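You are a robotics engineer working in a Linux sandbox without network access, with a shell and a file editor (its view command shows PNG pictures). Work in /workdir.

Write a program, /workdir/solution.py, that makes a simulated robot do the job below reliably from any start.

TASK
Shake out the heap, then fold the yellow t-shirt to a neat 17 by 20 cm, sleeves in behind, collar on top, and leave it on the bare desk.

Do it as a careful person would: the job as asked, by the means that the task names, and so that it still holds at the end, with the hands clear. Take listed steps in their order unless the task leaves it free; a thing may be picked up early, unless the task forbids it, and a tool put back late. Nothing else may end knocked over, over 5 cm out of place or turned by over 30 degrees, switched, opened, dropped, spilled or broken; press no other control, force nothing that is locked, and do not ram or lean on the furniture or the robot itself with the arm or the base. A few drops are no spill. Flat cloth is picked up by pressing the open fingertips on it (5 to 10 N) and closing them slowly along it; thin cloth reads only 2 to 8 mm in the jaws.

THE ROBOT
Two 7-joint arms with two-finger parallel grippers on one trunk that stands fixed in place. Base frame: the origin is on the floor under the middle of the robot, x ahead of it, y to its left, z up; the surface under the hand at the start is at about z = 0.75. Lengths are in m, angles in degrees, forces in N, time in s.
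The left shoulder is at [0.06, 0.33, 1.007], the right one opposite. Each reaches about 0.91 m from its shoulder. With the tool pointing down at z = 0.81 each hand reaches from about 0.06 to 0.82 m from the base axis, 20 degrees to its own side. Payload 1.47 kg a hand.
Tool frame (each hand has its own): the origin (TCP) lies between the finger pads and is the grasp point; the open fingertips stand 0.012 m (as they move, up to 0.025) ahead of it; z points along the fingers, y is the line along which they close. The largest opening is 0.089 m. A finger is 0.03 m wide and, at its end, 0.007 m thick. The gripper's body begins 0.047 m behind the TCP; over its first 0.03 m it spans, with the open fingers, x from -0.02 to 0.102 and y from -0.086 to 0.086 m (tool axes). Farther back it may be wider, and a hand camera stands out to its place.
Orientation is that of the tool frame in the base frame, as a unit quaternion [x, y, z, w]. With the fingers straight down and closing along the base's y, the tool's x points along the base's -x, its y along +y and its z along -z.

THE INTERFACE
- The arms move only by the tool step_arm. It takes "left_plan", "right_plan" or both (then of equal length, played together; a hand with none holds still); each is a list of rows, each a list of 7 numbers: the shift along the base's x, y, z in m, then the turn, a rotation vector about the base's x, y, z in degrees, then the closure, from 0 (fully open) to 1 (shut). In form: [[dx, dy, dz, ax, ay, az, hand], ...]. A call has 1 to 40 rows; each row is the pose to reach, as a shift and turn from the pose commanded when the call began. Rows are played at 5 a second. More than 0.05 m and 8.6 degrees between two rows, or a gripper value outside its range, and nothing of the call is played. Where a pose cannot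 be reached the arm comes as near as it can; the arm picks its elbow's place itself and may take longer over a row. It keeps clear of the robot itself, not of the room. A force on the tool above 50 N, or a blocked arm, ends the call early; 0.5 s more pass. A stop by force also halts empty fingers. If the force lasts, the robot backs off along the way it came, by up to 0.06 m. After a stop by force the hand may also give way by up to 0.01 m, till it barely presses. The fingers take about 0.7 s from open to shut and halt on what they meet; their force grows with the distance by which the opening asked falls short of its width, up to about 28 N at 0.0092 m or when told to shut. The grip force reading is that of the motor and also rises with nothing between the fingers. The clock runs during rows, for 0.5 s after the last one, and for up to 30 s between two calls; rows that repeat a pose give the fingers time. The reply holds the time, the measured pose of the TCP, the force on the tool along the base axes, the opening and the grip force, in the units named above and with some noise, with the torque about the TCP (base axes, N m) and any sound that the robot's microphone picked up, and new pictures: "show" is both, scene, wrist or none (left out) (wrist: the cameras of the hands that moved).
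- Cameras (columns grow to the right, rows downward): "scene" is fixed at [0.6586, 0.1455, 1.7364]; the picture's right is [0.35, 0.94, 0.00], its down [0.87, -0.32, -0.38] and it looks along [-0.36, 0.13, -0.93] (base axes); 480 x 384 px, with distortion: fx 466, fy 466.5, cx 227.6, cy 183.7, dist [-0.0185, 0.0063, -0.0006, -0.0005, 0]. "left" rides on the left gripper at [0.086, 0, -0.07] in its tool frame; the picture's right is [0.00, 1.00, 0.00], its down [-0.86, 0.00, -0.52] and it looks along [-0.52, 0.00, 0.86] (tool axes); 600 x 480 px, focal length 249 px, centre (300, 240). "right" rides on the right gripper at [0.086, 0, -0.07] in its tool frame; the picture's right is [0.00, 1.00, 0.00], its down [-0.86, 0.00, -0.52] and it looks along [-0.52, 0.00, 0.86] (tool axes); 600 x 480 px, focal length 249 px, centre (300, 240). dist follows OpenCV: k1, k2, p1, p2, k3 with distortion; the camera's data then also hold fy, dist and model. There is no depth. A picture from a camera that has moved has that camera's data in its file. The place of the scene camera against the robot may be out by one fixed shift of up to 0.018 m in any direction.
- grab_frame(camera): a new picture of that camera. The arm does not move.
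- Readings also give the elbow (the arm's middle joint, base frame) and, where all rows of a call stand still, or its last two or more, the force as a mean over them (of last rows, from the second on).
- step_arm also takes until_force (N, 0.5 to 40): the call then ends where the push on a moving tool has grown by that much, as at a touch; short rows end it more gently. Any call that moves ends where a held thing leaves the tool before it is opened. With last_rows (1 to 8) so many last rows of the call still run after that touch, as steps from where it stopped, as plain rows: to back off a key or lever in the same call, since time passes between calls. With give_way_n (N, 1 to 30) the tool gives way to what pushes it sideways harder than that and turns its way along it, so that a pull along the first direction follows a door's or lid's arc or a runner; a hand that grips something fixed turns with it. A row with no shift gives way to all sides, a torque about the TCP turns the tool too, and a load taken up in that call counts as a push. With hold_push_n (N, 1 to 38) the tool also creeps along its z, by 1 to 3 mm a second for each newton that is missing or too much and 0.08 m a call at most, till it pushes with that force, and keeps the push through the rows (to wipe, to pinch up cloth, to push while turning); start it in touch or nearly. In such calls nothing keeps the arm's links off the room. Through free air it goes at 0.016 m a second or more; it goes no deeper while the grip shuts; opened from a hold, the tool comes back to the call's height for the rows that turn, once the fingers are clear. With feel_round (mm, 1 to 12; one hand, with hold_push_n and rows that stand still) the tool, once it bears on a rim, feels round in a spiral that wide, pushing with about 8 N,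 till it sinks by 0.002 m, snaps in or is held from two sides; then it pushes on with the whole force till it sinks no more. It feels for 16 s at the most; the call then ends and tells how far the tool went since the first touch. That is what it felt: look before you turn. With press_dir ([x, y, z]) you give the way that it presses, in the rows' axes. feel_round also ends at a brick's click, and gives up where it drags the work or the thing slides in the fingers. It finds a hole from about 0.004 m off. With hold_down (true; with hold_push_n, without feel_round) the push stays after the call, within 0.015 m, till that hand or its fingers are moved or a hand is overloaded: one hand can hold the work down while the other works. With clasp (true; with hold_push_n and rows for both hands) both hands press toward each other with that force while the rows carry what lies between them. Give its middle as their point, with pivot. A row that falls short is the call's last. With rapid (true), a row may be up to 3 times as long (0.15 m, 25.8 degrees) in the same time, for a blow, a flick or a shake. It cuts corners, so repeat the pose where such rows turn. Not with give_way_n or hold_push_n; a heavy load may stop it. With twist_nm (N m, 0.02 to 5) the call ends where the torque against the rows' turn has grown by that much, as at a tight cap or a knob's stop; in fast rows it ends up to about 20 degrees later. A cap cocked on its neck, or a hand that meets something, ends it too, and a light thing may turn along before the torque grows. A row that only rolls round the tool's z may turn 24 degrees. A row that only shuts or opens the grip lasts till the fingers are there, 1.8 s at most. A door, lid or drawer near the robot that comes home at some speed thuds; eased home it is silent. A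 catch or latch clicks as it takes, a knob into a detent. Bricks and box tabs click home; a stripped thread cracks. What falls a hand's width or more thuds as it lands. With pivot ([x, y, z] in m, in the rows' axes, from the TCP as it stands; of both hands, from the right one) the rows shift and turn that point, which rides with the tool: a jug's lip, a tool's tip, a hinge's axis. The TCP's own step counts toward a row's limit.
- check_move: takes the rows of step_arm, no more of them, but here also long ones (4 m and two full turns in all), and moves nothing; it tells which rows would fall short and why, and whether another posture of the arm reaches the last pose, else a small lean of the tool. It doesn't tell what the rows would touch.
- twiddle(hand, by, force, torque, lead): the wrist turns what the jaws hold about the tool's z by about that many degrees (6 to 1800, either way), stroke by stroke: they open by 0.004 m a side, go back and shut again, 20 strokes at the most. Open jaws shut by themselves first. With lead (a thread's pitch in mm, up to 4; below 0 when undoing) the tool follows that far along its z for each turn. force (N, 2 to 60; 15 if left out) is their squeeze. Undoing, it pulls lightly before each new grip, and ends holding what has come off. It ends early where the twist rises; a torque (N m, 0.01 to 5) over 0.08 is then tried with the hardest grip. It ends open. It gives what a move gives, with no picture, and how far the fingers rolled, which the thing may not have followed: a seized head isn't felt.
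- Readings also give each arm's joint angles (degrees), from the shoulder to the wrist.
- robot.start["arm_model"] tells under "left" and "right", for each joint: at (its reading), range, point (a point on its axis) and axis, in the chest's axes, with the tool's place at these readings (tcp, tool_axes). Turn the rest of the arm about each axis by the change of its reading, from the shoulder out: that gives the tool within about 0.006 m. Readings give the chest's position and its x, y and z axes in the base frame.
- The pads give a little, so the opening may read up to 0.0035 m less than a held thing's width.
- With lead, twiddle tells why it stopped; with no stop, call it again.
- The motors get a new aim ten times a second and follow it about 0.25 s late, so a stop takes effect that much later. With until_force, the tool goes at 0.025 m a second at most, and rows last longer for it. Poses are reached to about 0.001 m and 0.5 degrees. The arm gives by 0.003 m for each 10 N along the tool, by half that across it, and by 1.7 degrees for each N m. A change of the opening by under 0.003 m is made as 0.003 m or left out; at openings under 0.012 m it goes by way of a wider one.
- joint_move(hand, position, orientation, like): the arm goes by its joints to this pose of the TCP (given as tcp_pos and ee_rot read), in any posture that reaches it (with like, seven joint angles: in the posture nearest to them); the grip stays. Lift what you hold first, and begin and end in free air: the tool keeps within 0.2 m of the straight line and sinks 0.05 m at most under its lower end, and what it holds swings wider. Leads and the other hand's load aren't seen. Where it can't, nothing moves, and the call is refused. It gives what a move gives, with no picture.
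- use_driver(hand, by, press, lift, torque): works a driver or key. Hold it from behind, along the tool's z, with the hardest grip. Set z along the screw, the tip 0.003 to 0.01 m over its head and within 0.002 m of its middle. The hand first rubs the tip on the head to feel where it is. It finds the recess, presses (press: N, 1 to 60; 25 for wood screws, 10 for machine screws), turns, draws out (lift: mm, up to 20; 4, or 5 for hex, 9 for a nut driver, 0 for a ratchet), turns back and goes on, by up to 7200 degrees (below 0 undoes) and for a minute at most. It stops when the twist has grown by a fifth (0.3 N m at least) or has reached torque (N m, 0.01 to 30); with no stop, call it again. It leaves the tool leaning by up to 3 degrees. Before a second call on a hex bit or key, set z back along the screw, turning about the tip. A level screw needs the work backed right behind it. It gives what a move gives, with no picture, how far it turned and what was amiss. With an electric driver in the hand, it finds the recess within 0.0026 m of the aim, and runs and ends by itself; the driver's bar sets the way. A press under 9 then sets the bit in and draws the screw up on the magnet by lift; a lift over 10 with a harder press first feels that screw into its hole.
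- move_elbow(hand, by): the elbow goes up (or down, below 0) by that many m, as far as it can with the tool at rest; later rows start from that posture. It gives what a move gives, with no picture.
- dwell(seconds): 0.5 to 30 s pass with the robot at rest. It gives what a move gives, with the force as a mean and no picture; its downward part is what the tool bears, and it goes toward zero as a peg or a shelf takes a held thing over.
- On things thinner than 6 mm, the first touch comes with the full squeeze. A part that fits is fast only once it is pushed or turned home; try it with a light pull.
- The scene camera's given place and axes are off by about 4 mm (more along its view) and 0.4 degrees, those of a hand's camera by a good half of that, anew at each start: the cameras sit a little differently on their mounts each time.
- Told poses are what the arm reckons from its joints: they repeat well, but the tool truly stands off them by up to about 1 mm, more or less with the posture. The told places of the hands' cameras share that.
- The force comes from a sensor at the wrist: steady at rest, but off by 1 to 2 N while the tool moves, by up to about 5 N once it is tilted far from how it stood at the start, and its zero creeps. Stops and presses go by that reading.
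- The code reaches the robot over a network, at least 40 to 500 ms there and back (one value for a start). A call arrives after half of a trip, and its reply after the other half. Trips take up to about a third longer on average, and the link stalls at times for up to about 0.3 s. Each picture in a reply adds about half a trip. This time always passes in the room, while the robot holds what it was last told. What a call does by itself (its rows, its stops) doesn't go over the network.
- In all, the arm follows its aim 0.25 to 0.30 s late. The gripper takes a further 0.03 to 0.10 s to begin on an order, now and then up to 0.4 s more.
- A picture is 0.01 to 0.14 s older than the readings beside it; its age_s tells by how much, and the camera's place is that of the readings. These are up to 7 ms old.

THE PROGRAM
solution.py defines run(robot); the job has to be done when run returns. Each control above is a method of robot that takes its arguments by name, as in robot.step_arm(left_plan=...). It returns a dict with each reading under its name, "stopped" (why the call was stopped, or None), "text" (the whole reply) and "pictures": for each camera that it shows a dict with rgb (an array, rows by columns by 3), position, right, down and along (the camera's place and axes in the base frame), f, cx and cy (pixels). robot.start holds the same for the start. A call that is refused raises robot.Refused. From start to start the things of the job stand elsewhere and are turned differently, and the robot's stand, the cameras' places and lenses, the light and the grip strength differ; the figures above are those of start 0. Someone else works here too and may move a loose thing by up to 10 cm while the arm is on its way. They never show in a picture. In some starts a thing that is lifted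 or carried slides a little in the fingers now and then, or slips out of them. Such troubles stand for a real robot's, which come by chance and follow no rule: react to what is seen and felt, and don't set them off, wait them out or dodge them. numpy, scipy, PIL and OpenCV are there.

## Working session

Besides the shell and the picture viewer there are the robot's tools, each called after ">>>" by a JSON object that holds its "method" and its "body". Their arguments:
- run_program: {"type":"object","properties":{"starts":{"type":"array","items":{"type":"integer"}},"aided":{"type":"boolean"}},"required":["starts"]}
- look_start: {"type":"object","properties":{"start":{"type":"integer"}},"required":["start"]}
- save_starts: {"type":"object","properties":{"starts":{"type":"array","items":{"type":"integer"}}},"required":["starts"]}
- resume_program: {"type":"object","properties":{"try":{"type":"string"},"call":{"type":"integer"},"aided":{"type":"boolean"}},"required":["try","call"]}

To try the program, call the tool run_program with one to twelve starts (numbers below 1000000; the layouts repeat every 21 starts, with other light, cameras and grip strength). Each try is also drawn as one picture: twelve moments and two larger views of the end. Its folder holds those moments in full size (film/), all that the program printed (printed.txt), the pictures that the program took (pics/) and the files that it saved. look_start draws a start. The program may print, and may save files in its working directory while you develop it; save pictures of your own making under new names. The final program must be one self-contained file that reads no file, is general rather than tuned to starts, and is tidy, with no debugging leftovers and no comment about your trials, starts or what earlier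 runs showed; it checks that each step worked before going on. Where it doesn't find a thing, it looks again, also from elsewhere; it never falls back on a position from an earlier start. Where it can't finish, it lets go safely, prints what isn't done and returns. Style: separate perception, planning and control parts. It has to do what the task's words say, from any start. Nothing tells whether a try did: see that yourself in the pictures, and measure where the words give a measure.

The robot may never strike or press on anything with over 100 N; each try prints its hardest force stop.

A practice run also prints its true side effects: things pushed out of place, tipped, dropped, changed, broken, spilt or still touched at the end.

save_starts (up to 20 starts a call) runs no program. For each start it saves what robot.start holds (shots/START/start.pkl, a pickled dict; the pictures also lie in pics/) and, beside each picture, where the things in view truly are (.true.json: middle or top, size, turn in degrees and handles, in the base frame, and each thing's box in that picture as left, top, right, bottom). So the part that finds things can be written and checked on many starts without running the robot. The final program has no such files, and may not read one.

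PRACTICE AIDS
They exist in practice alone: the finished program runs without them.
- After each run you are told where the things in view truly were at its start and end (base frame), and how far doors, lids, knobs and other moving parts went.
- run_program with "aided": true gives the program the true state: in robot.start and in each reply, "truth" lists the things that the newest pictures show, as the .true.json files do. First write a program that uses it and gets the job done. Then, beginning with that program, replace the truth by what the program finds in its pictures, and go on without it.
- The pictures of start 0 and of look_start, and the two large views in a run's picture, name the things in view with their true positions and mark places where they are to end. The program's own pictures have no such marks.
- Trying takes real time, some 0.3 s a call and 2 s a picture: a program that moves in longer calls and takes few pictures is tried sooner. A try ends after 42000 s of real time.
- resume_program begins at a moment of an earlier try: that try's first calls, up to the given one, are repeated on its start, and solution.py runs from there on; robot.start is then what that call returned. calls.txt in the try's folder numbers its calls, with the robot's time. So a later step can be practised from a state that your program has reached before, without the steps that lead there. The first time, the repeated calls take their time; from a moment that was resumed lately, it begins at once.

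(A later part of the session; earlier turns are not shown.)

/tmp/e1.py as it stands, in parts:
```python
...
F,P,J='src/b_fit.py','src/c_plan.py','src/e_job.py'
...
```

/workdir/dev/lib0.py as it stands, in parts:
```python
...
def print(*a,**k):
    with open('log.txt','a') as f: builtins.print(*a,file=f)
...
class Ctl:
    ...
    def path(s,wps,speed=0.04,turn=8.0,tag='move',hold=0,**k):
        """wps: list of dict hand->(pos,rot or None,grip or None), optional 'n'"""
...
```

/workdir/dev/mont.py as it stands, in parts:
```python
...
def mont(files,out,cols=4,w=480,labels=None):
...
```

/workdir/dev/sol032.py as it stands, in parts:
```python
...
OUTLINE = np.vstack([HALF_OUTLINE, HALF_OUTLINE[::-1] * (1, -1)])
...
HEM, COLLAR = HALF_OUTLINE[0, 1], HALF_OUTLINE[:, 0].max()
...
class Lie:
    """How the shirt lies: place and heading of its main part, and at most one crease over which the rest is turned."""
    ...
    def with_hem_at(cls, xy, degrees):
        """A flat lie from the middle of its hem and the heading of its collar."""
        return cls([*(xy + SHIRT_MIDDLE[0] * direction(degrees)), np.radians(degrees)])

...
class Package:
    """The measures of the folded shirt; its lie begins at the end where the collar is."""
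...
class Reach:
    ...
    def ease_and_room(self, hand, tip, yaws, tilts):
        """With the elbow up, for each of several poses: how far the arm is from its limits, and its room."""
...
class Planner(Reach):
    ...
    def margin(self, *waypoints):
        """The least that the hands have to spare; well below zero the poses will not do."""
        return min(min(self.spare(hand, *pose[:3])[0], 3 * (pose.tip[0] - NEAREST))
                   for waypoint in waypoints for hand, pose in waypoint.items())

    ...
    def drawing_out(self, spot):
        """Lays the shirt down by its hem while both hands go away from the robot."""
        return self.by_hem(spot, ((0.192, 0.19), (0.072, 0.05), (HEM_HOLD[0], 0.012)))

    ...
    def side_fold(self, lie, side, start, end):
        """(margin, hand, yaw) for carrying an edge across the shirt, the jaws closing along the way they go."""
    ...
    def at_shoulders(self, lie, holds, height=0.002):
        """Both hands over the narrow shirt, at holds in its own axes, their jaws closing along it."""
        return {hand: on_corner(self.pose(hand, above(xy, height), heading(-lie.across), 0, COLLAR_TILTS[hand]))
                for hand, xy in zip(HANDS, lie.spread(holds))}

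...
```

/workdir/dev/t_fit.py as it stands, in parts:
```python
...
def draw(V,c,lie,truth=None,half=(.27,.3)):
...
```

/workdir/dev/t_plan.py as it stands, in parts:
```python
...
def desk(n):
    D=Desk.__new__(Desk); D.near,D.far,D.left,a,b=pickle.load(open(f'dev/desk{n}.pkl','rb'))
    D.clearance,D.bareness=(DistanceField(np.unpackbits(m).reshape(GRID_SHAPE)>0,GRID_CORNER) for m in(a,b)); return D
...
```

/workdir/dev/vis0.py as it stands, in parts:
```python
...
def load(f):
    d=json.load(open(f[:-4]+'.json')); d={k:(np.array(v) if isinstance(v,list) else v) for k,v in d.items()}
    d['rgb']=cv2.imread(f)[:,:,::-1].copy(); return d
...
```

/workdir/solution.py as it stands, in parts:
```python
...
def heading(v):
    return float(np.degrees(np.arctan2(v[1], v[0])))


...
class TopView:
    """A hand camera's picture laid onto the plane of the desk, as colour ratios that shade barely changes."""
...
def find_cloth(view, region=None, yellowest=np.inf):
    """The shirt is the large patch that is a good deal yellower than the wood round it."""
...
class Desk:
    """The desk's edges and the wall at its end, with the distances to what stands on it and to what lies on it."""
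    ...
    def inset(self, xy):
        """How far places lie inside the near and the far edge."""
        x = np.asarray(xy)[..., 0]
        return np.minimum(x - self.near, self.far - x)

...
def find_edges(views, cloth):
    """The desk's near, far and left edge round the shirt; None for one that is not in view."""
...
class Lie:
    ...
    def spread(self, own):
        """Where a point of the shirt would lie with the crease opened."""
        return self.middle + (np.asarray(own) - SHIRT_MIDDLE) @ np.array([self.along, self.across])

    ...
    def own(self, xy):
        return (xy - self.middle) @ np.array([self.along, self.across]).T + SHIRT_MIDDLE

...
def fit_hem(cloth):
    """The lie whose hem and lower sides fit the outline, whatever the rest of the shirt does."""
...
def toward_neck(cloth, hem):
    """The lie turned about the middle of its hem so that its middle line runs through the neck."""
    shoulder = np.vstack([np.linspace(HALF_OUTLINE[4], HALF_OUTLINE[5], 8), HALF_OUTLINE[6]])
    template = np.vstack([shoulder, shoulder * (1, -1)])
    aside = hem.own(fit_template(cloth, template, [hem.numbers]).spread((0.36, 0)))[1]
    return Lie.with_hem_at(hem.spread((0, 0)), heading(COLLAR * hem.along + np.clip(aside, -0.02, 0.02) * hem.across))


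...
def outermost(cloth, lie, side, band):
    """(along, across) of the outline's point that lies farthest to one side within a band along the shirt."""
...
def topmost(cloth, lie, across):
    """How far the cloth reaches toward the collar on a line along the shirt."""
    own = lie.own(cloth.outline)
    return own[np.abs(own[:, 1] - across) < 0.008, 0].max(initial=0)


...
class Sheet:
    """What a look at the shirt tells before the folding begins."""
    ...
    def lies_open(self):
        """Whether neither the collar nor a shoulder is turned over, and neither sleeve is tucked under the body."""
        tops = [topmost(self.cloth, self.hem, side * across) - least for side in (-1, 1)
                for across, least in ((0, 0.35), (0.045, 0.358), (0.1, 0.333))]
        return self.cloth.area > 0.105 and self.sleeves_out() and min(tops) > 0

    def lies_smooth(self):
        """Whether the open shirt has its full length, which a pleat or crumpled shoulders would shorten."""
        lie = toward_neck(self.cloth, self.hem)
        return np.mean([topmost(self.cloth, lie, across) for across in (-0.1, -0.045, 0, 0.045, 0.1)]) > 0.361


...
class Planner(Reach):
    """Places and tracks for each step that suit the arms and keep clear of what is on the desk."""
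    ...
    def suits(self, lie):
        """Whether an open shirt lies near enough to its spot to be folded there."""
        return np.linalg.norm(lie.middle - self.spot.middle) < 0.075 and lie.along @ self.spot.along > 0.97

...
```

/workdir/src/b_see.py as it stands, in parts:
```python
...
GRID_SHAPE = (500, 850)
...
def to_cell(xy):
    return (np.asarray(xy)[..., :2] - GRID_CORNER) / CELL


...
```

```bash
cd /workdir && for d in runs/032_*; do echo $d $(stat -c %y $d/solution.py | cut -c12-19) $(stat -c %y $d/pics/005_left.png | cut -c12-19) $(stat -c %y $d/film.png | cut -c12-19) $(tail -1 $d/calls.txt); done; cat dev/seq.py | head -30; grep -n "def draw(" -A16 dev/*.py | head -40
cat > dev/un.py <<'E'
import sys,glob,json; sys.path[:0]=['.','dev']
from seq import *
from PIL import Image
def pics(d):
    for f in sorted(glob.glob(d+'/pics/*_left.png'),key=lambda f:int(f.split('/')[-1].split('_')[0]))[1:]:
        p={k:(np.array(v) if isinstance(v,list) else v) for k,v in json.load(open(f[:-3]+'json')).items()}
        p['rgb']=np.array(Image.open(f).convert('RGB')); yield f.split('/')[-1].split('_')[0],p
def desk_of(P):
    views=[TopView(P[0][1])]; cloth=find_cloth(views[0])
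    for i in range(1,5):
        views.append(TopView(P[i][1])); e=find_edges(views,cloth) if i>1 else [None]
        if None not in e: return Desk(views,cloth,*e),i+1
if __name__=='__main__':
    d=glob.glob('runs/*'+sys.argv[1])[-1]; P=list(pics(d)); desk,k=desk_of(P); plan=Planner(desk); ims=[];L=[]
    print('near',round(desk.near,3),'spot hem',plan.spot.spread((0,0)).round(3),round(heading(plan.spot.along)),'collar inset',desk.inset(plan.spot.spread((.378,0))).round(3))
    for n,p in P[k:]:
        c=find_cloth(TopView(p),desk.surround)
        if c is None or c.area<.085: print(n,'-',end='; '); continue
        h=fit_hem(c)
        if h.error>.0065: print(n,'a%d nohem'%(c.area*1e3),end='; '); continue
        s=Sheet.__new__(Sheet); s.cloth,s.hem=c,h; l=toward_neck(c,h)
        try: t=[round(1e3*topmost(c,l,a)) for a in(-.1,-.045,0,.045,.1)]; o=(int(s.lies_open()),int(plan.suits(h)),int(s.lies_smooth()))
        except Setback: continue
        print('\n',n,'a%d'%(c.area*1e3),t,round(np.mean(t)),[round(1e3*outermost(c,h,q,(.18,.4))[1]) for q in(-1,1)],o,(1e3*plan.spot.own(h.spread((0,0)))).round(),round(heading(-h.along)),'hem-near',round(1e3*(h.spread((0,0))[0]-desk.near)),end=' ')
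        if c.area>.1: ims.append(draw(c.view,c,h,None,(.24,.27))); L.append(n+' %d%d%d'%o)
    w=int(sys.argv[2]); mont(ims,f'dev/m_{sys.argv[1]}.png',1900//w,w,L)
E
(python dev/un.py 703 270 > /tmp/a.txt 2>&1 & python dev/un.py 704 270 > /tmp/b.txt 2>&1; wait); cat /tmp/a.txt; echo; cat /tmp/b.txt
```

```text
runs/032_start693 22:12:56 00:00:00 00:00:00 182 378.7 s step_arm
runs/032_start694 22:12:45 00:00:00 00:00:00 176 357.2 s step_arm
runs/032_start695 22:12:45 00:00:00 00:00:00 557 1090.1 s step_arm
runs/032_start696 22:12:45 00:00:00 00:00:00 438 999.1 s step_arm
runs/032_start697 22:12:56 00:00:00 00:00:00 164 360.5 s step_arm
runs/032_start698 22:12:58 00:00:00 00:00:00 386 897.2 s step_arm
runs/032_start699 22:12:58 00:00:00 00:00:00 156 385.6 s step_arm
runs/032_start700 22:12:45 00:00:00 00:00:00 310 686.4 s step_arm
runs/032_start701 22:12:45 00:00:00 00:00:00 237 506.5 s step_arm
runs/032_start702 22:12:57 00:00:00 00:00:00 243 477.7 s step_arm
runs/032_start703 22:12:57 00:00:00 00:00:00 704 1647.1 s step_arm
runs/032_start704 22:12:45 00:00:00 00:00:00 719 1873.1 s step_arm
import sys,glob,pickle; sys.path.insert(0,'dev')
from t_fit import *
def tile(f,half=(.24,.27)):
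    if f.endswith('png'): return cv2.resize(cv2.imread(f)[0:432,60:540],(540,480))
    pic,T,n=pickle.load(open(f,'rb'))[:3]; V=TopView(pic); c=find_cloth(V)
    return draw(V,c,None,T,half) if c is not None else np.zeros((480,540,3),np.uint8)
if __name__=='__main__':
    cols,w=int(sys.argv[1]),int(sys.argv[2]); fs=[]
    for pat in sys.argv[3:]: fs+=sorted(glob.glob('runs/'+pat))
    mont([tile(f) for f in fs],'dev/m1.png',cols,w,[f[5:8]+f.split('start')[1][:-4] for f in fs])
dev/t_fit.py:4:def draw(V,c,lie,truth=None,half=(.27,.3)):
dev/t_fit.py-5-    im=V.rgb[:,:,::-1].astype(np.float32); im=np.clip(im*235/np.percentile(im,99.7),0,255).astype(np.uint8).copy()
dev/t_fit.py-6-    im=cv2.resize(im,None,fx=2,fy=2,interpolation=cv2.INTER_CUBIC)
dev/t_fit.py-7-    px=lambda p: np.round(to_cell(p)[...,::-1]*2+.5).astype(np.int32)
dev/t_fit.py-8-    cv2.polylines(im,[px(c.outline)],True,(255,0,255),1)
dev/t_fit.py-9-    if lie is not None:
dev/t_fit.py-10-        R=resample(OUTLINE,400)
dev/t_fit.py-11-        for p,b in zip(px(lie.place(R)),lie.beyond(lie.spread(R))>0): cv2.circle(im,tuple(p),1,(255,255,0) if b else (0,255,0),-1)
dev/t_fit.py-12-    if truth:
dev/t_fit.py-13-        for p,k in zip(truth['own_corners']+[truth['neck']],'ABCDN'):
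dev/t_fit.py-14-            cv2.circle(im,tuple(px(np.array(p))),4,(0,0,255) if k in 'AB' else (255,0,0) if k in 'CD' else (255,255,255),-1)
dev/t_fit.py-15-    a,b=(2*to_cell(c.centre-half)).astype(int),(2*to_cell(c.centre+half)).astype(int)
dev/t_fit.py-16-    im=cv2.copyMakeBorder(im,300,300,300,300,cv2.BORDER_CONSTANT)[a[0]+300:b[0]+300,a[1]+300:b[1]+300]
dev/t_fit.py-17-    return im[::-1,::-1].copy()
dev/t_fit.py-18-if __name__=='__main__':
dev/t_fit.py-19-    ims=[];L=[]
dev/t_fit.py-20-    for f in ['runs/006_start22/pics/029_left.png','runs/006_start22/pics/029_right.png',sorted(glob.glob('runs/007_start22/pics/*left.png'))[-1]]:
Traceback (most recent call last):
  File "/workdir/dev/un.py", line 14, in <module>
    d=glob.glob('runs/*'+sys.argv[1])[-1]; P=list(pics(d)); desk,k=desk_of(P); plan=Planner(desk); ims=[];L=[]
                                                                                    ^^^^^^^
NameError: name 'Planner' is not defined

Traceback (most recent call last):
  File "/workdir/dev/un.py", line 14, in <module>
    d=glob.glob('runs/*'+sys.argv[1])[-1]; P=list(pics(d)); desk,k=desk_of(P); plan=Planner(desk); ims=[];L=[]
                                                                                    ^^^^^^^
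NameError: name 'Planner' is not defined
```

```bash
cd /workdir && sed -i 's/^from PIL import Image/from PIL import Image\nfrom solution import */' dev/un.py; (python dev/un.py 703 270 > /tmp/a.txt 2>&1 & python dev/un.py 704 270 > /tmp/b.txt 2>&1; wait); cat /tmp/a.txt; echo; cat /tmp/b.txt; echo; for d in runs/032_*; do echo $d $(stat -c %y $d | cut -c12-19) $(stat -c %z $d/film.png | cut -c12-19); done
```

```text
near 0.488 spot hem [0.851 0.154] 176 collar inset -0.014
014 -; 049 -; 074 a85 nohem; 
 095 a88 [283, 282, 281, 279, 280] 281 [216, 210] (0, 0, 0) [16. 70.] 0 hem-near 342 
 109 a103 [334, 347, 337, 334, 305] 331 [207, 201] (0, 1, 0) [7. 2.] -2 hem-near 355 
 123 a103 [334, 348, 339, 327, 302] 330 [210, 228] (0, 1, 0) [9. 5.] -3 hem-near 353 
 143 a97 [309, 305, 301, 297, 299] 302 [217, 206] (0, 0, 0) [-14. 103.] -2 hem-near 370 156 -; 190 -; 208 -; 
 220 a94 [307, 323, 319, 311, 299] 312 [195, 196] (0, 1, 0) [11. 13.] -3 hem-near 351 
 233 a102 [337, 347, 337, 322, 302] 329 [205, 201] (0, 1, 0) [7. 1.] -3 hem-near 356 
 253 a112 [348, 383, 363, 377, 344] 363 [212, 204] (1, 0, 1) [-2. 93.] 0 hem-near 359 
 265 a98 [337, 339, 344, 351, 317] 338 [171, 221] (0, 1, 0) [11. 10.] -1 hem-near 351 
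 277 a101 [337, 350, 355, 329, 312] 337 [192, 204] (0, 1, 0) [8. 4.] -3 hem-near 354 289 -; 310 -; 
 330 a86 [264, 276, 283, 293, 302] 284 [193, 202] (0, 0, 0) [26. 45.] 9 hem-near 334 
 341 a104 [352, 373, 355, 358, 324] 352 [180, 215] (0, 1, 0) [9. 9.] -3 hem-near 353 
 353 a106 [351, 367, 351, 354, 322] 349 [189, 215] (0, 1, 0) [ 5. 12.] -2 hem-near 357 
 372 a93 [296, 291, 293, 299, 306] 297 [178, 211] (0, 1, 0) [ 1. 46.] 5 hem-near 359 384 -; 413 -; 431 a94 nohem; 460 -; 482 -; 515 -; 544 -; 
 570 a106 [350, 371, 352, 353, 318] 349 [191, 209] (0, 0, 0) [11. 99.] -9 hem-near 345 600 -; 
 629 a105 [311, 324, 337, 344, 342] 332 [217, 215] (0, 0, 0) [11. 63.] 6 hem-near 348 
 640 a104 [334, 344, 354, 350, 335] 343 [189, 199] (0, 1, 0) [ 6. -6.] 0 hem-near 357 
 652 a102 [329, 342, 348, 345, 323] 337 [198, 190] (0, 1, 0) [7. 3.] -2 hem-near 356 
 672 a91 [293, 290, 289, 287, 290] 290 [223, 179] (0, 0, 0) [  6. 107.] 0 hem-near 350 684 -; 
 715 a89 [277, 276, 278, 283, 291] 281 [211, 219] (0, 1, 0) [ 18. -11.] -1 hem-near 345 
 726 a85 [289, 290, 286, 274, 268] 281 [205, 217] (0, 1, 0) [9. 1.] -2 hem-near 354 
 737 a90 [297, 298, 293, 286, 289] 293 [230, 218] (0, 1, 0) [ 3. 10.] -3 hem-near 360 
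 756 a93 [296, 296, 292, 290, 291] 293 [215, 196] (0, 0, 0) [ 0. 83.] -2 hem-near 357 
near 0.29 spot hem [0.582 0.442] 180 collar inset -0.086
013 -; 056 -; 
 079 a94 [302, 300, 296, 292, 294] 297 [221, 230] (0, 1, 0) [-32. -64.] 3 hem-near 324 
 103 a93 [306, 295, 290, 287, 286] 293 [212, 235] (0, 1, 0) [-18. -55.] 2 hem-near 310 
 122 a100 [323, 319, 315, 313, 313] 317 [184, 201] (0, 1, 0) [-17.   7.] -2 hem-near 309 
 135 a101 [317, 316, 314, 317, 314] 316 [184, 227] (0, 1, 0) [-18.   7.] -1 hem-near 310 
 157 a97 [321, 312, 305, 300, 296] 307 [181, 236] (0, 1, 0) [-41. -56.] 2 hem-near 333 190 -; 211 -; 
 223 a91 [302, 299, 296, 293, 293] 297 [184, 184] (0, 1, 0) [ 1. -1.] -1 hem-near 291 
 237 a95 [312, 310, 306, 306, 308] 308 [191, 193] (0, 1, 0) [-10.   9.] -3 hem-near 302 
 257 a93 [303, 298, 295, 292, 293] 296 [195, 208] (0, 1, 0) [-37. -45.] 1 hem-near 329 274 -; 308 a89 nohem; 340 a87 nohem; 
 359 a87 [259, 269, 280, 293, 302] 281 [218, 203] (0, 1, 0) [-14. -57.] 8 hem-near 306 389 -; 
 409 a91 [285, 288, 289, 289, 294] 289 [203, 216] (0, 1, 0) [-19. -43.] 3 hem-near 311 
 422 a103 [323, 319, 314, 315, 316] 317 [226, 212] (0, 1, 0) [-17.   7.] 0 hem-near 309 
 434 a101 [330, 321, 315, 313, 314] 319 [182, 210] (0, 1, 0) [-17.   7.] -1 hem-near 309 
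 455 a110 [327, 346, 351, 366, 352] 348 [182, 231] (0, 1, 0) [-44. -63.] 2 hem-near 336 487 -; 
 505 a89 [302, 294, 289, 284, 273] 288 [195, 215] (0, 1, 0) [-22. -32.] -4 hem-near 314 537 -; 
 556 a91 [284, 285, 284, 285, 290] 286 [211, 214] (0, 1, 0) [-24. -40.] 1 hem-near 316 
 571 a98 [314, 325, 307, 328, 313] 317 [203, 217] (0, 1, 0) [-25.   8.] 0 hem-near 317 
 583 a99 [312, 329, 313, 330, 312] 319 [201, 221] (0, 1, 0) [-25.   5.] 0 hem-near 317 
 601 a112 [349, 367, 352, 356, 326] 350 [218, 236] (0, 1, 0) [-47. -30.] -4 hem-near 339 615 -; 640 -; 659 -; 678 -; 
 690 a93 [295, 296, 298, 302, 305] 299 [221, 183] (0, 1, 0) [-2.  8.] 0 hem-near 294 
 702 a95 [301, 300, 301, 303, 304] 302 [223, 191] (0, 1, 0) [-5. 15.] -2 hem-near 296 
 721 a93 [300, 298, 292, 287, 283] 292 [216, 214] (0, 1, 0) [-33. -43.] 0 hem-near 325 
 737 a93 [303, 300, 291, 291, 292] 295 [231, 201] (0, 1, 0) [-37.   9.] -2 hem-near 329 768 -; 
runs/032_start693 23:01:13 23:01:13
runs/032_start694 22:55:53 22:55:53
runs/032_start695 00:25:11 00:25:11
runs/032_start696 00:14:25 00:14:25
runs/032_start697 22:58:07 22:58:07
runs/032_start698 23:58:40 23:58:40
runs/032_start699 22:59:55 22:59:55
runs/032_start700 23:36:52 23:36:51
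runs/032_start701 23:19:34 23:19:34
runs/032_start702 23:14:13 23:14:13
runs/032_start703 01:41:06 01:41:05
runs/032_start704 02:07:42 02:07:42
```

View /workdir/dev/m_703.png

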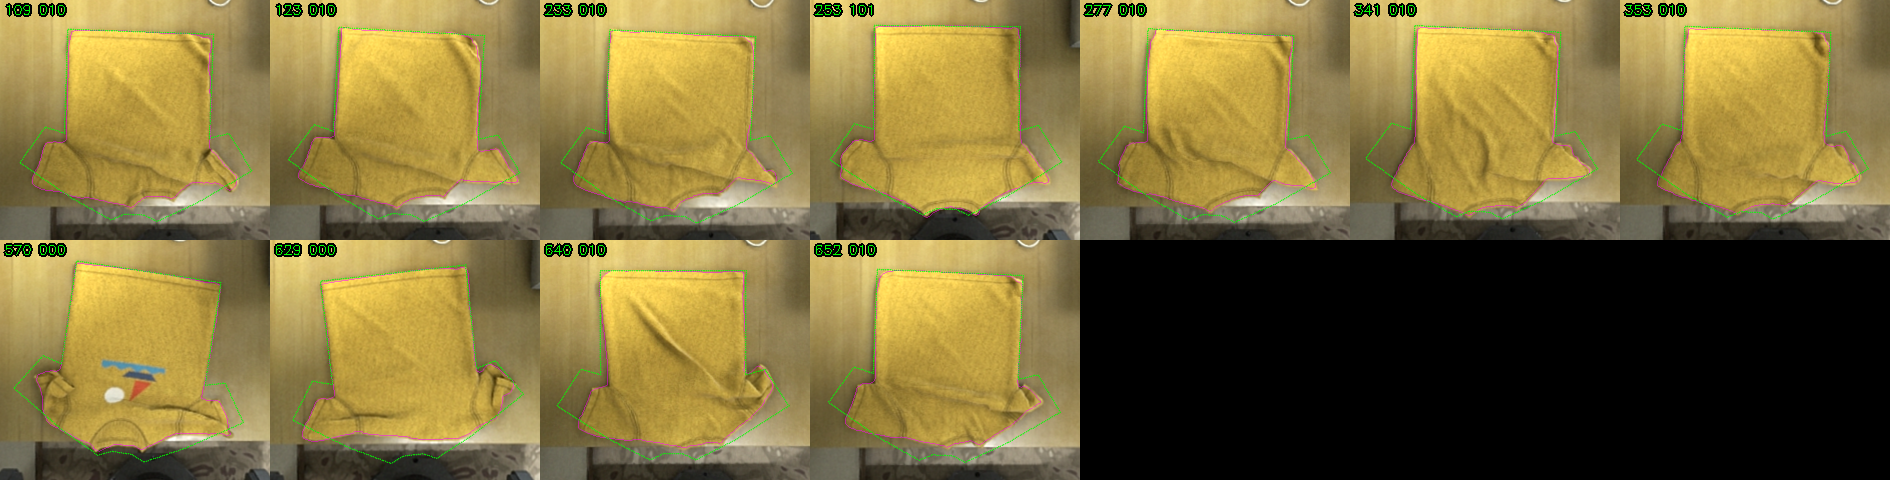

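View /workdir/dev/m_704.png

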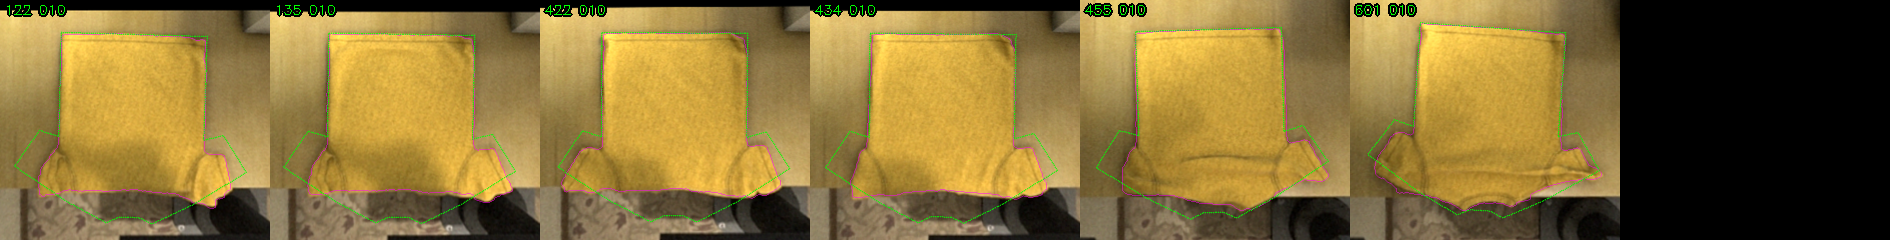

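```bash
cd /workdir && cat > dev/un2.py <<'E'
import sys; sys.path[:0]=['.','dev']
from un import *
ims=[];L=[]
for r in sys.argv[1:]:
    d=glob.glob('runs/*'+r)[-1]; P=list(pics(d)); desk,k=desk_of(P); plan=Planner(desk); spot=plan.spot
    hem = spot.spread(np.linspace((0, -HEM), (0, HEM), 15))
    print(r,'near',round(desk.near,3),round(desk.far,3),round(desk.left,3),'hem',spot.spread((0,0)).round(3),round(heading(spot.along)),'collar',desk.inset(spot.spread((.378,0))).round(3),'clear',desk.clearance(spot.spread(OUTLINE)).min().round(3),'bare',desk.bareness(hem).min().round(3),'sleeves_end',plan.sleeves_end.spread((0,0)).round(3))
    im=np.zeros((*GRID_SHAPE,3),np.uint8)
    for n,p in P[:k][::-1]:
        v=TopView(p); im[v.seen]=v.rgb[v.seen][:,::-1]
    im[desk.bareness.field<0]=(255,0,0); im[np.abs(desk.clearance.field)<.003]=(0,0,255)
    cv2.polylines(im,[to_cell(spot.spread(OUTLINE))[:,::-1].astype(np.int32)],True,(0,255,0),1)
    ims.append(im[::-1,::-1].copy()); L.append(r)
mont(ims,'dev/m2.png',3,600,L)
E
cat > dev/un3.py <<'E'
import sys; sys.path[:0]=['.','dev']
from un import *
ims=[];L=[]
for d in sorted(glob.glob(f'runs/{sys.argv[1]}*')):
    P=list(pics(d)); last=None
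    for n,p in P[3:]+[('end',None)]:
        c=p and p['position'][2]<1.19 and find_cloth(TopView(p,.012))
        if c and c.whole and .024<c.area<.04: last=n,c
        elif last:
            n,c=last; last=None; k=Package(c,Lie([*c.centre,np.pi]))
            ims.append(cv2.resize(draw(c.view,c,None,None,(.125,.125)),None,fx=2,fy=2,interpolation=cv2.INTER_CUBIC)); L.append(d[-3:]+' '+n+' %.0fx%.0f f%.0f c%d'%(k.width*1e3,k.length*1e3,k.fullness*100,k.collar_on_top))
mont(ims,'dev/m1.png',5,370,L)
E
(python dev/un2.py 704 683 703 682 698 677 > /tmp/a.txt 2>&1 & python dev/un3.py 032 > /tmp/b.txt 2>&1; wait); cat /tmp/a.txt /tmp/b.txt; (python dev/un.py 696 270 > /tmp/a.txt 2>&1 & python dev/un.py 695 270 > /tmp/b.txt 2>&1; wait); cat /tmp/a.txt; echo; cat /tmp/b.txt
```

```text
704 near 0.29 0.74 0.942 hem [0.582 0.442] 180 collar -0.086 clear 0.088 bare 0.088 sleeves_end [0.34  0.482]
683 near 0.294 0.738 0.936 hem [0.631 0.472] 180 collar -0.041 clear 0.111 bare 0.058 sleeves_end [0.344 0.476]
703 near 0.488 0.942 0.54 hem [0.851 0.154] 176 collar -0.014 clear 0.137 bare 0.052 sleeves_end [0.568 0.08 ]
682 near 0.486 0.938 0.542 hem [0.843 0.152] 178 collar -0.02 clear 0.15 bare 0.053 sleeves_end [0.536 0.122]
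698 near 0.24 0.688 0.878 hem [0.622 0.433] -180 collar 0.004 clear 0.129 bare 0.015 sleeves_end [0.32  0.438]
677 near 0.246 0.696 0.892 hem [0.629 0.428] 180 collar 0.005 clear 0.124 bare 0.016 sleeves_end [0.326 0.432]
near 0.442 spot hem [0.811 0.15 ] -180 collar inset -0.009
014 -; 053 -; 091 a87 nohem; 
 111 a88 [280, 285, 288, 290, 295] 288 [181, 207] (0, 1, 0) [19. 40.] 2 hem-near 350 
 124 a104 [343, 362, 338, 353, 322] 344 [169, 215] (0, 1, 0) [1. 6.] -2 hem-near 368 
 137 a102 [330, 352, 338, 348, 322] 338 [179, 214] (0, 1, 0) [ 7. -1.] 2 hem-near 362 
 158 a107 [346, 370, 351, 352, 321] 348 [194, 215] (0, 1, 0) [-2. 72.] -8 hem-near 372 
 171 a101 [331, 357, 343, 349, 316] 339 [175, 220] (0, 1, 0) [-1. 13.] -1 hem-near 371 
 183 a102 [330, 357, 342, 345, 314] 338 [177, 222] (0, 1, 0) [1. 3.] 1 hem-near 368 196 -; 219 -; 
 238 a88 [269, 277, 281, 290, 296] 283 [221, 200] (0, 1, 0) [29. 43.] 3 hem-near 340 
 254 a104 [350, 371, 351, 354, 323] 350 [185, 229] (0, 1, 0) [1. 6.] -4 hem-near 368 
 266 a101 [330, 354, 341, 353, 324] 340 [218, 201] (0, 1, 0) [ 8. -0.] 2 hem-near 361 
 287 a108 [344, 366, 349, 350, 316] 345 [219, 216] (0, 1, 0) [-2. 57.] -7 hem-near 371 
 299 a101 [328, 357, 344, 350, 321] 340 [206, 222] (0, 1, 0) [-1. 18.] 0 hem-near 370 
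 311 a101 [321, 348, 335, 345, 318] 333 [203, 212] (0, 1, 0) [ 7. 10.] 1 hem-near 362 322 -; 343 -; 
 362 a85 [289, 283, 274, 258, 254] 272 [221, 213] (0, 1, 0) [46. 69.] -8 hem-near 323 
 374 a111 [345, 359, 340, 364, 343] 350 [223, 225] (0, 1, 0) [3. 1.] 0 hem-near 366 
 386 a110 [339, 356, 345, 363, 338] 348 [229, 229] (0, 1, 0) [5. 1.] 2 hem-near 365 
 405 a118 [360, 384, 371, 379, 354] 370 [222, 224] (1, 1, 1) [-19.  37.] 0 hem-near 389 415 a90 nohem; 425 -; 436 -; 446 -; 455 -; 462 -; 491 -; 
near 0.29 spot hem [0.673 0.113] -180 collar inset 0.005
012 -; 051 -; 
 076 a91 [291, 289, 287, 285, 286] 288 [230, 214] (0, 1, 0) [ 35. -32.] 4 hem-near 348 
 090 a121 [361, 387, 371, 394, 360] 375 [232, 230] (1, 1, 1) [-2. -5.] 0 hem-near 386 103 a90 nohem; 115 -; 126 -; 128 -; 140 -; 142 -; 149 -; 151 -; 160 -; 168 -; 200 -; 207 -; 209 -; 239 -; 261 -; 293 -; 
 312 a87 [269, 276, 280, 288, 293] 281 [205, 221] (0, 1, 0) [ 40. -33.] 7 hem-near 343 
 324 a113 [348, 363, 375, 388, 352] 365 [206, 219] (1, 1, 1) [-1.  6.] 0 hem-near 385 334 -; 345 -; 356 -; 358 -; 368 -; 370 -; 377 -; 379 -; 387 -; 394 -; 424 -; 426 -; 452 -; 473 -; 
 503 a86 [277, 277, 276, 279, 283] 278 [194, 218] (0, 1, 0) [ 44. -14.] -1 hem-near 340 
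 515 a116 [364, 386, 369, 378, 350] 369 [222, 214] (1, 1, 1) [-2.  5.] 0 hem-near 385 525 a90 nohem; 527 a91 nohem; 538 -; 548 -; 558 -; 560 -; 569 -; 576 -; 605 -; 611 -; 
```

View /workdir/dev/m1.png

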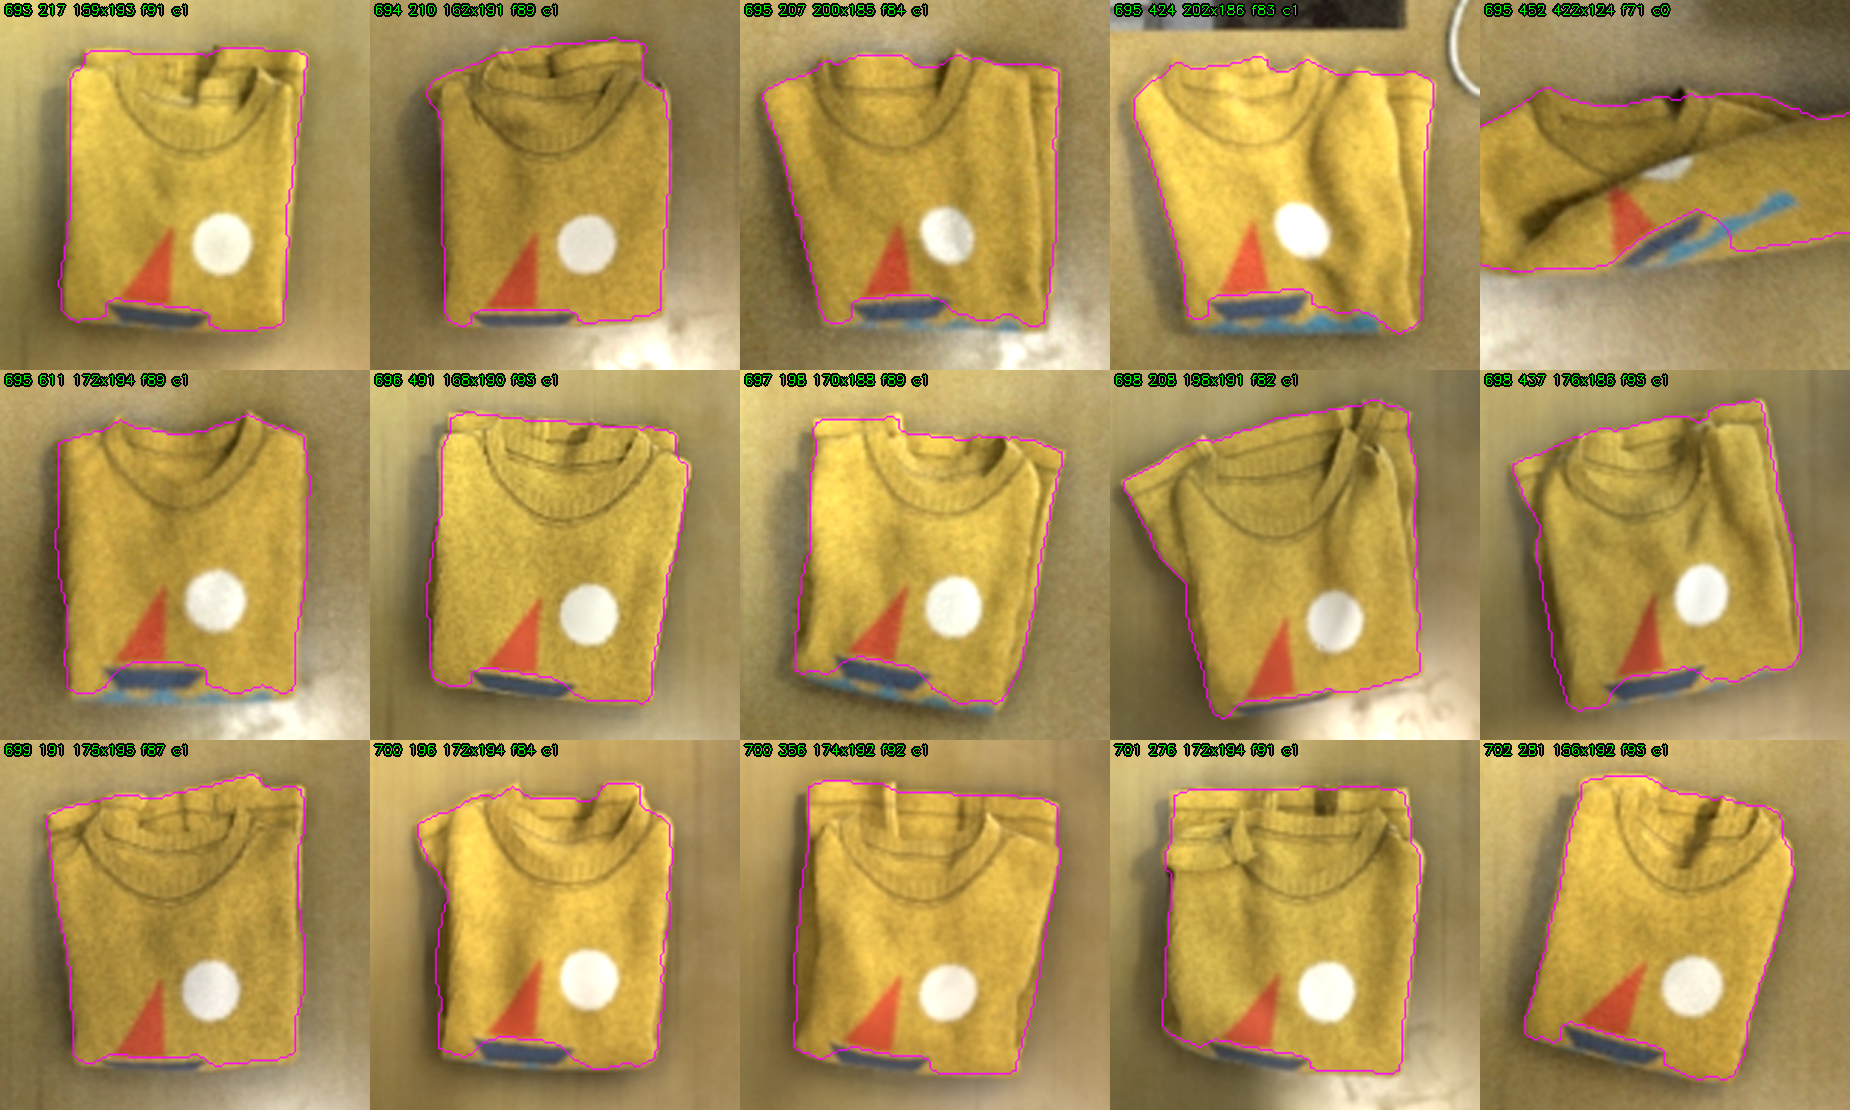

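View /workdir/dev/m2.png

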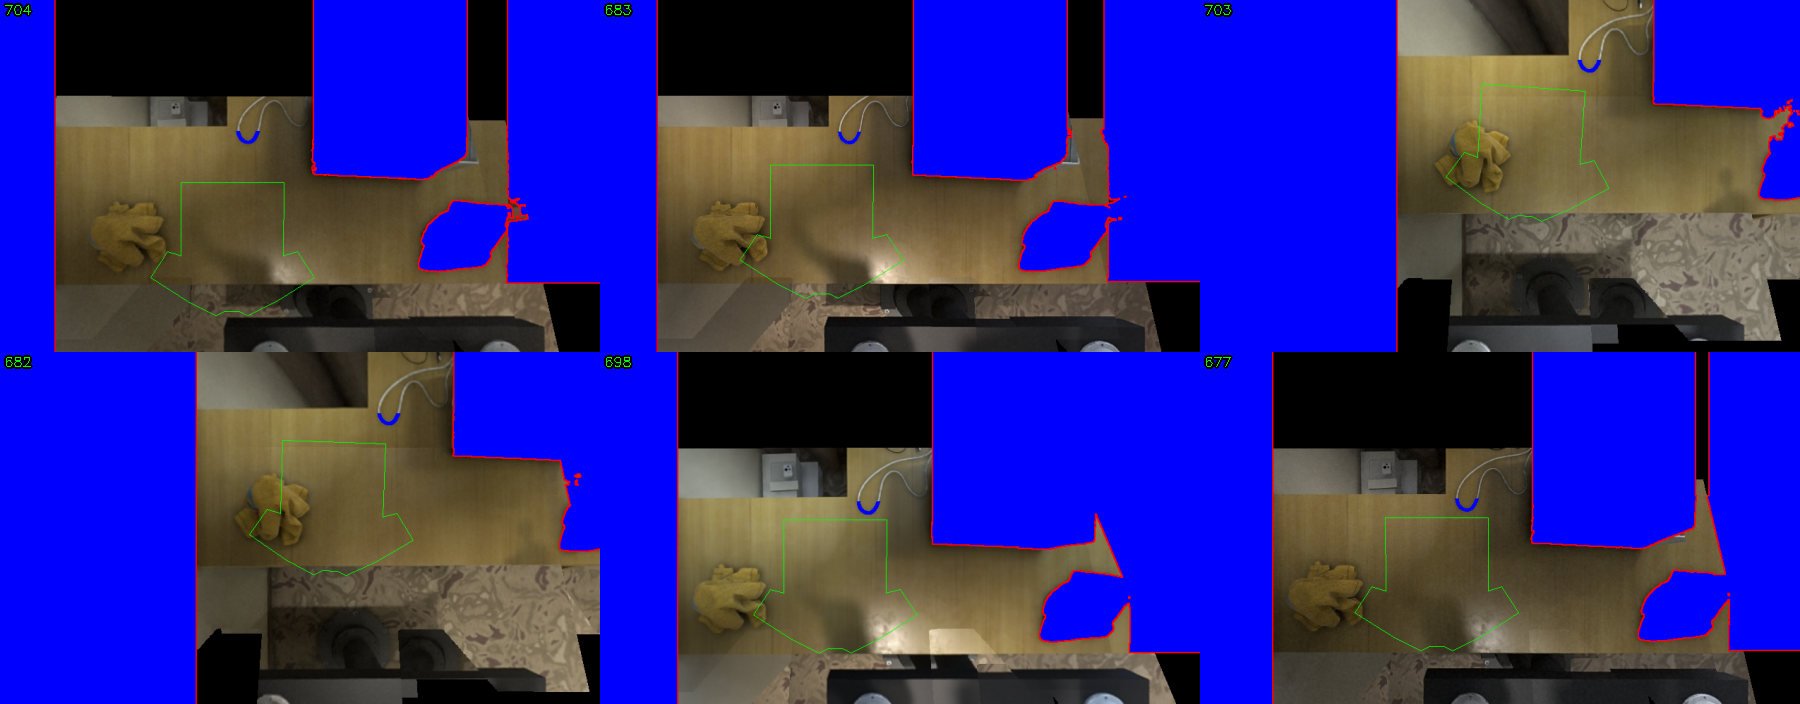

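```bash
cd /workdir && cat > dev/un4.py <<'E'
import sys; sys.path[:0]=['.','dev']
from un import *
for d in sorted(sum([glob.glob(f'runs/{r}*') for r in sys.argv[1:]],[])):
    if d[-3:] in('703','704','696','695'): continue
    P=list(pics(d)); desk,k=desk_of(P); last=None
    for n,p in P[k:]:
        c=p['position'][2]>1.22 and find_cloth(TopView(p),desk.surround); h=c and c.area>.075 and fit_hem(c)
        if not h or h.error>.0065: last=None; continue
        t=np.mean([1e3*topmost(c,h,a) for a in(-.1,-.045,0,.045,.1)])
        if last and 10<=int(n)-last[0]<=16:
            s=-1e3*last[1].own(h.spread((0,0)))
            print('%3d before, drag %3d aside %3d hem-near %d -> %d a%d'%(last[2],s[0],s[1],1e3*(h.spread((0,0))[0]-desk.near),t,c.area*1e3),d[5:8],d[-3:],'L%d'%(int(d[-3:])%21),flush=True)
        last=int(n),h,t
E
cat > dev/un5.py <<'E'
import sys; sys.path[:0]=['.','dev']
from un import *
for r in sys.argv[1:]:
    d=glob.glob('runs/*'+r)[-1]; P=list(pics(d)); desk,k=desk_of(P); self=Planner(desk); print(r)
    for x in (.33,.35,.37):
      for y in self.spot.middle[1]+np.array([0,.03,.06,.09]):
        spot=Lie.with_hem_at((desk.near+x,y),180)
        folds = [self.side_fold(spot, side, *edge)[0] for side in (-1, 1) for edge in (((0.02, 0.138), (0.02, 0.025)), ((0.25, 0.215), (0.25, -0.02)))]
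        inset = spot.spread((0.37, 0))[0] - self.desk.near
        collar = [self.margin(self.at_shoulders(spot, [(along + inset, -0.068), (along + inset, 0.068)])) for along in (0.33, 0.17)]
        e=self.drawing_out(spot)[-1]['right']
        print(x,round(y,2),'folds',np.round(folds,3),'collar',np.round(collar,3),'draw',np.round(self.ease_and_room('right',*e[:3]),3).ravel(),round(e.yaw),e.tilt)
E
(python dev/un4.py 032 031 > /tmp/a.txt 2>&1 & (python dev/un5.py 704 > /tmp/c.txt; python dev/un4.py 030 027 > /tmp/b.txt 2>&1); wait); cat /tmp/a.txt /tmp/b.txt | sort -k4 -n; cat /tmp/c.txt
```

```text
371 before, drag  -8 aside  36 hem-near 371 -> 352 a103 030 661 L10
308 before, drag  -4 aside   0 hem-near 382 -> 303 a93 027 638 L8
346 before, drag  -2 aside  -2 hem-near 366 -> 340 a105 031 685 L13
349 before, drag  -2 aside   2 hem-near 375 -> 343 a108 031 675 L3
344 before, drag  -1 aside   0 hem-near 387 -> 343 a103 030 651 L0
355 before, drag  -1 aside  11 hem-near 382 -> 349 a108 032 698 L5
316 before, drag   0 aside   5 hem-near 375 -> 314 a99 031 685 L13
323 before, drag   0 aside  -7 hem-near 383 -> 321 a103 027 632 L2
345 before, drag   0 aside   4 hem-near 426 -> 350 a110 031 680 L8
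353 before, drag   0 aside -17 hem-near 419 -> 352 a109 032 701 L8
359 before, drag   0 aside  -6 hem-near 334 -> 359 a106 031 683 L11
293 before, drag   2 aside -14 hem-near 358 -> 356 a108 030 656 L5
344 before, drag   3 aside   4 hem-near 384 -> 344 a104 030 651 L0
355 before, drag   3 aside   7 hem-near 386 -> 353 a112 030 651 L0
295 before, drag   5 aside -15 hem-near 361 -> 357 a113 027 635 L5
334 before, drag   5 aside  -5 hem-near 368 -> 346 a106 031 685 L13
351 before, drag   5 aside   5 hem-near 385 -> 354 a107 030 664 L13
349 before, drag   8 aside   2 hem-near 383 -> 347 a108 027 637 L7
300 before, drag  10 aside  -8 hem-near 374 -> 349 a108 027 637 L7
296 before, drag  14 aside   2 hem-near 378 -> 373 a115 032 702 L9
359 before, drag  14 aside -29 hem-near 384 -> 368 a114 032 698 L5
285 before, drag  17 aside -16 hem-near 355 -> 367 a112 030 661 L10
296 before, drag  17 aside  30 hem-near 375 -> 316 a98 031 685 L13
289 before, drag  19 aside   0 hem-near 334 -> 359 a111 031 683 L11
298 before, drag  19 aside -29 hem-near 379 -> 375 a119 031 677 L5
297 before, drag  20 aside -18 hem-near 347 -> 369 a112 027 641 L11
283 before, drag  22 aside   1 hem-near 364 -> 371 a117 027 634 L4
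292 before, drag  26 aside -16 hem-near 379 -> 370 a117 027 630 L0
283 before, drag  27 aside -42 hem-near 380 -> 351 a108 030 664 L13
289 before, drag  27 aside -19 hem-near 374 -> 369 a115 030 658 L7
295 before, drag  27 aside  -6 hem-near 379 -> 373 a116 027 643 L13
317 before, drag  29 aside  76 hem-near 351 -> 362 a107 030 661 L10
325 before, drag  30 aside  74 hem-near 381 -> 344 a104 030 651 L0
339 before, drag  30 aside -94 hem-near 364 -> 373 a118 027 640 L10
277 before, drag  31 aside -34 hem-near 368 -> 369 a113 030 670 L19
282 before, drag  31 aside -33 hem-near 378 -> 349 a108 031 675 L3
289 before, drag  32 aside -16 hem-near 383 -> 372 a115 032 693 L0
289 before, drag  33 aside  43 hem-near 382 -> 355 a113 030 651 L0
276 before, drag  35 aside -43 hem-near 387 -> 358 a108 031 673 L1
276 before, drag  36 aside  43 hem-near 370 -> 367 a116 031 685 L13
280 before, drag  36 aside -37 hem-near 378 -> 372 a118 027 649 L19
281 before, drag  36 aside -39 hem-near 383 -> 355 a112 032 698 L5
359 before, drag  38 aside  14 hem-near 386 -> 366 a109 027 646 L16
278 before, drag  40 aside  16 hem-near 371 -> 369 a115 031 689 L17
287 before, drag  40 aside  20 hem-near 382 -> 366 a118 031 672 L0
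276 before, drag  43 aside -32 hem-near 374 -> 367 a113 032 699 L6
283 before, drag  43 aside  64 hem-near 385 -> 356 a109 030 665 L14
355 before, drag  43 aside  13 hem-near 385 -> 359 a107 027 646 L16
272 before, drag  46 aside   3 hem-near 344 -> 370 a109 030 662 L11
294 before, drag  47 aside -50 hem-near 375 -> 373 a117 032 700 L7
284 before, drag  48 aside  37 hem-near 385 -> 364 a114 030 667 L16
275 before, drag  49 aside  48 hem-near 377 -> 369 a114 030 664 L13
279 before, drag  49 aside -42 hem-near 388 -> 369 a117 032 694 L1
266 before, drag  50 aside -57 hem-near 363 -> 371 a112 032 697 L4
289 before, drag  52 aside  43 hem-near 389 -> 367 a117 030 665 L14
280 before, drag  53 aside  13 hem-near 394 -> 368 a114 027 644 L14
266 before, drag  54 aside  95 hem-near 384 -> 367 a115 030 651 L0
278 before, drag  58 aside   1 hem-near 367 -> 367 a105 030 654 L3
277 before, drag  60 aside  -1 hem-near 353 -> 367 a108 031 682 L10
265 before, drag  62 aside -41 hem-near 361 -> 367 a108 030 654 L3
278 before, drag  63 aside -56 hem-near 382 -> 323 a103 027 632 L2
281 before, drag  63 aside -23 hem-near 385 -> 373 a110 030 653 L2
262 before, drag  68 aside  11 hem-near 378 -> 376 a112 032 700 L7
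272 before, drag  71 aside  51 hem-near 395 -> 370 a117 031 686 L14
274 before, drag  71 aside -21 hem-near 373 -> 379 a116 031 679 L7
288 before, drag  74 aside -13 hem-near 425 -> 345 a108 031 680 L8
298 before, drag  74 aside  24 hem-near 404 -> 357 a110 030 659 L8
287 before, drag  78 aside -20 hem-near 395 -> 373 a111 031 690 L18
339 before, drag  80 aside  27 hem-near 422 -> 361 a113 032 701 L8
278 before, drag  82 aside  18 hem-near 389 -> 371 a114 027 646 L16
275 before, drag  83 aside  80 hem-near 387 -> 308 a94 027 638 L8
248 before, drag  86 aside   6 hem-near 383 -> 370 a117 030 653 L2
287 before, drag  97 aside   2 hem-near 419 -> 353 a113 032 701 L8
704
0.33 0.44 folds [ 0.059  0.034 -0.015  0.035] collar [0.021 0.01 ] draw [-0.014  0.006] 50 25.0
0.33 0.47 folds [0.06  0.035 0.014 0.034] collar [ 0.012 -0.006] draw [0.016 0.018] 51 45.0
0.33 0.5 folds [0.061 0.036 0.043 0.034] collar [ 0.008 -0.03 ] draw [0.002 0.042] 52 52.5
0.33 0.53 folds [0.063 0.037 0.057 0.034] collar [ 0.005 -0.055] draw [-0.021  0.062] 53 52.5
0.35 0.44 folds [ 0.062  0.035 -0.036  0.036] collar [0.021 0.01 ] draw [-0.027  0.005] 49 25.0
0.35 0.47 folds [0.063 0.036 0.011 0.035] collar [ 0.012 -0.006] draw [0.004 0.015] 50 45.0
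0.35 0.5 folds [0.064 0.037 0.041 0.035] collar [ 0.008 -0.03 ] draw [-0.01   0.035] 51 52.5
0.35 0.53 folds [0.05  0.038 0.06  0.035] collar [ 0.005 -0.055] draw [-0.033  0.047] 52 52.5
0.37 0.44 folds [ 0.064  0.037 -0.044  0.037] collar [0.021 0.01 ] draw [-0.033  0.002] 40 27.5
0.37 0.47 folds [0.061 0.037 0.011 0.036] collar [ 0.012 -0.006] draw [-0.001  0.013] 41 52.5
0.37 0.5 folds [0.047 0.038 0.041 0.036] collar [ 0.008 -0.03 ] draw [-0.022  0.029] 50 52.5
0.37 0.53 folds [0.032 0.039 0.063 0.036] collar [ 0.005 -0.055] draw [-0.045  0.032] 51 52.5
```

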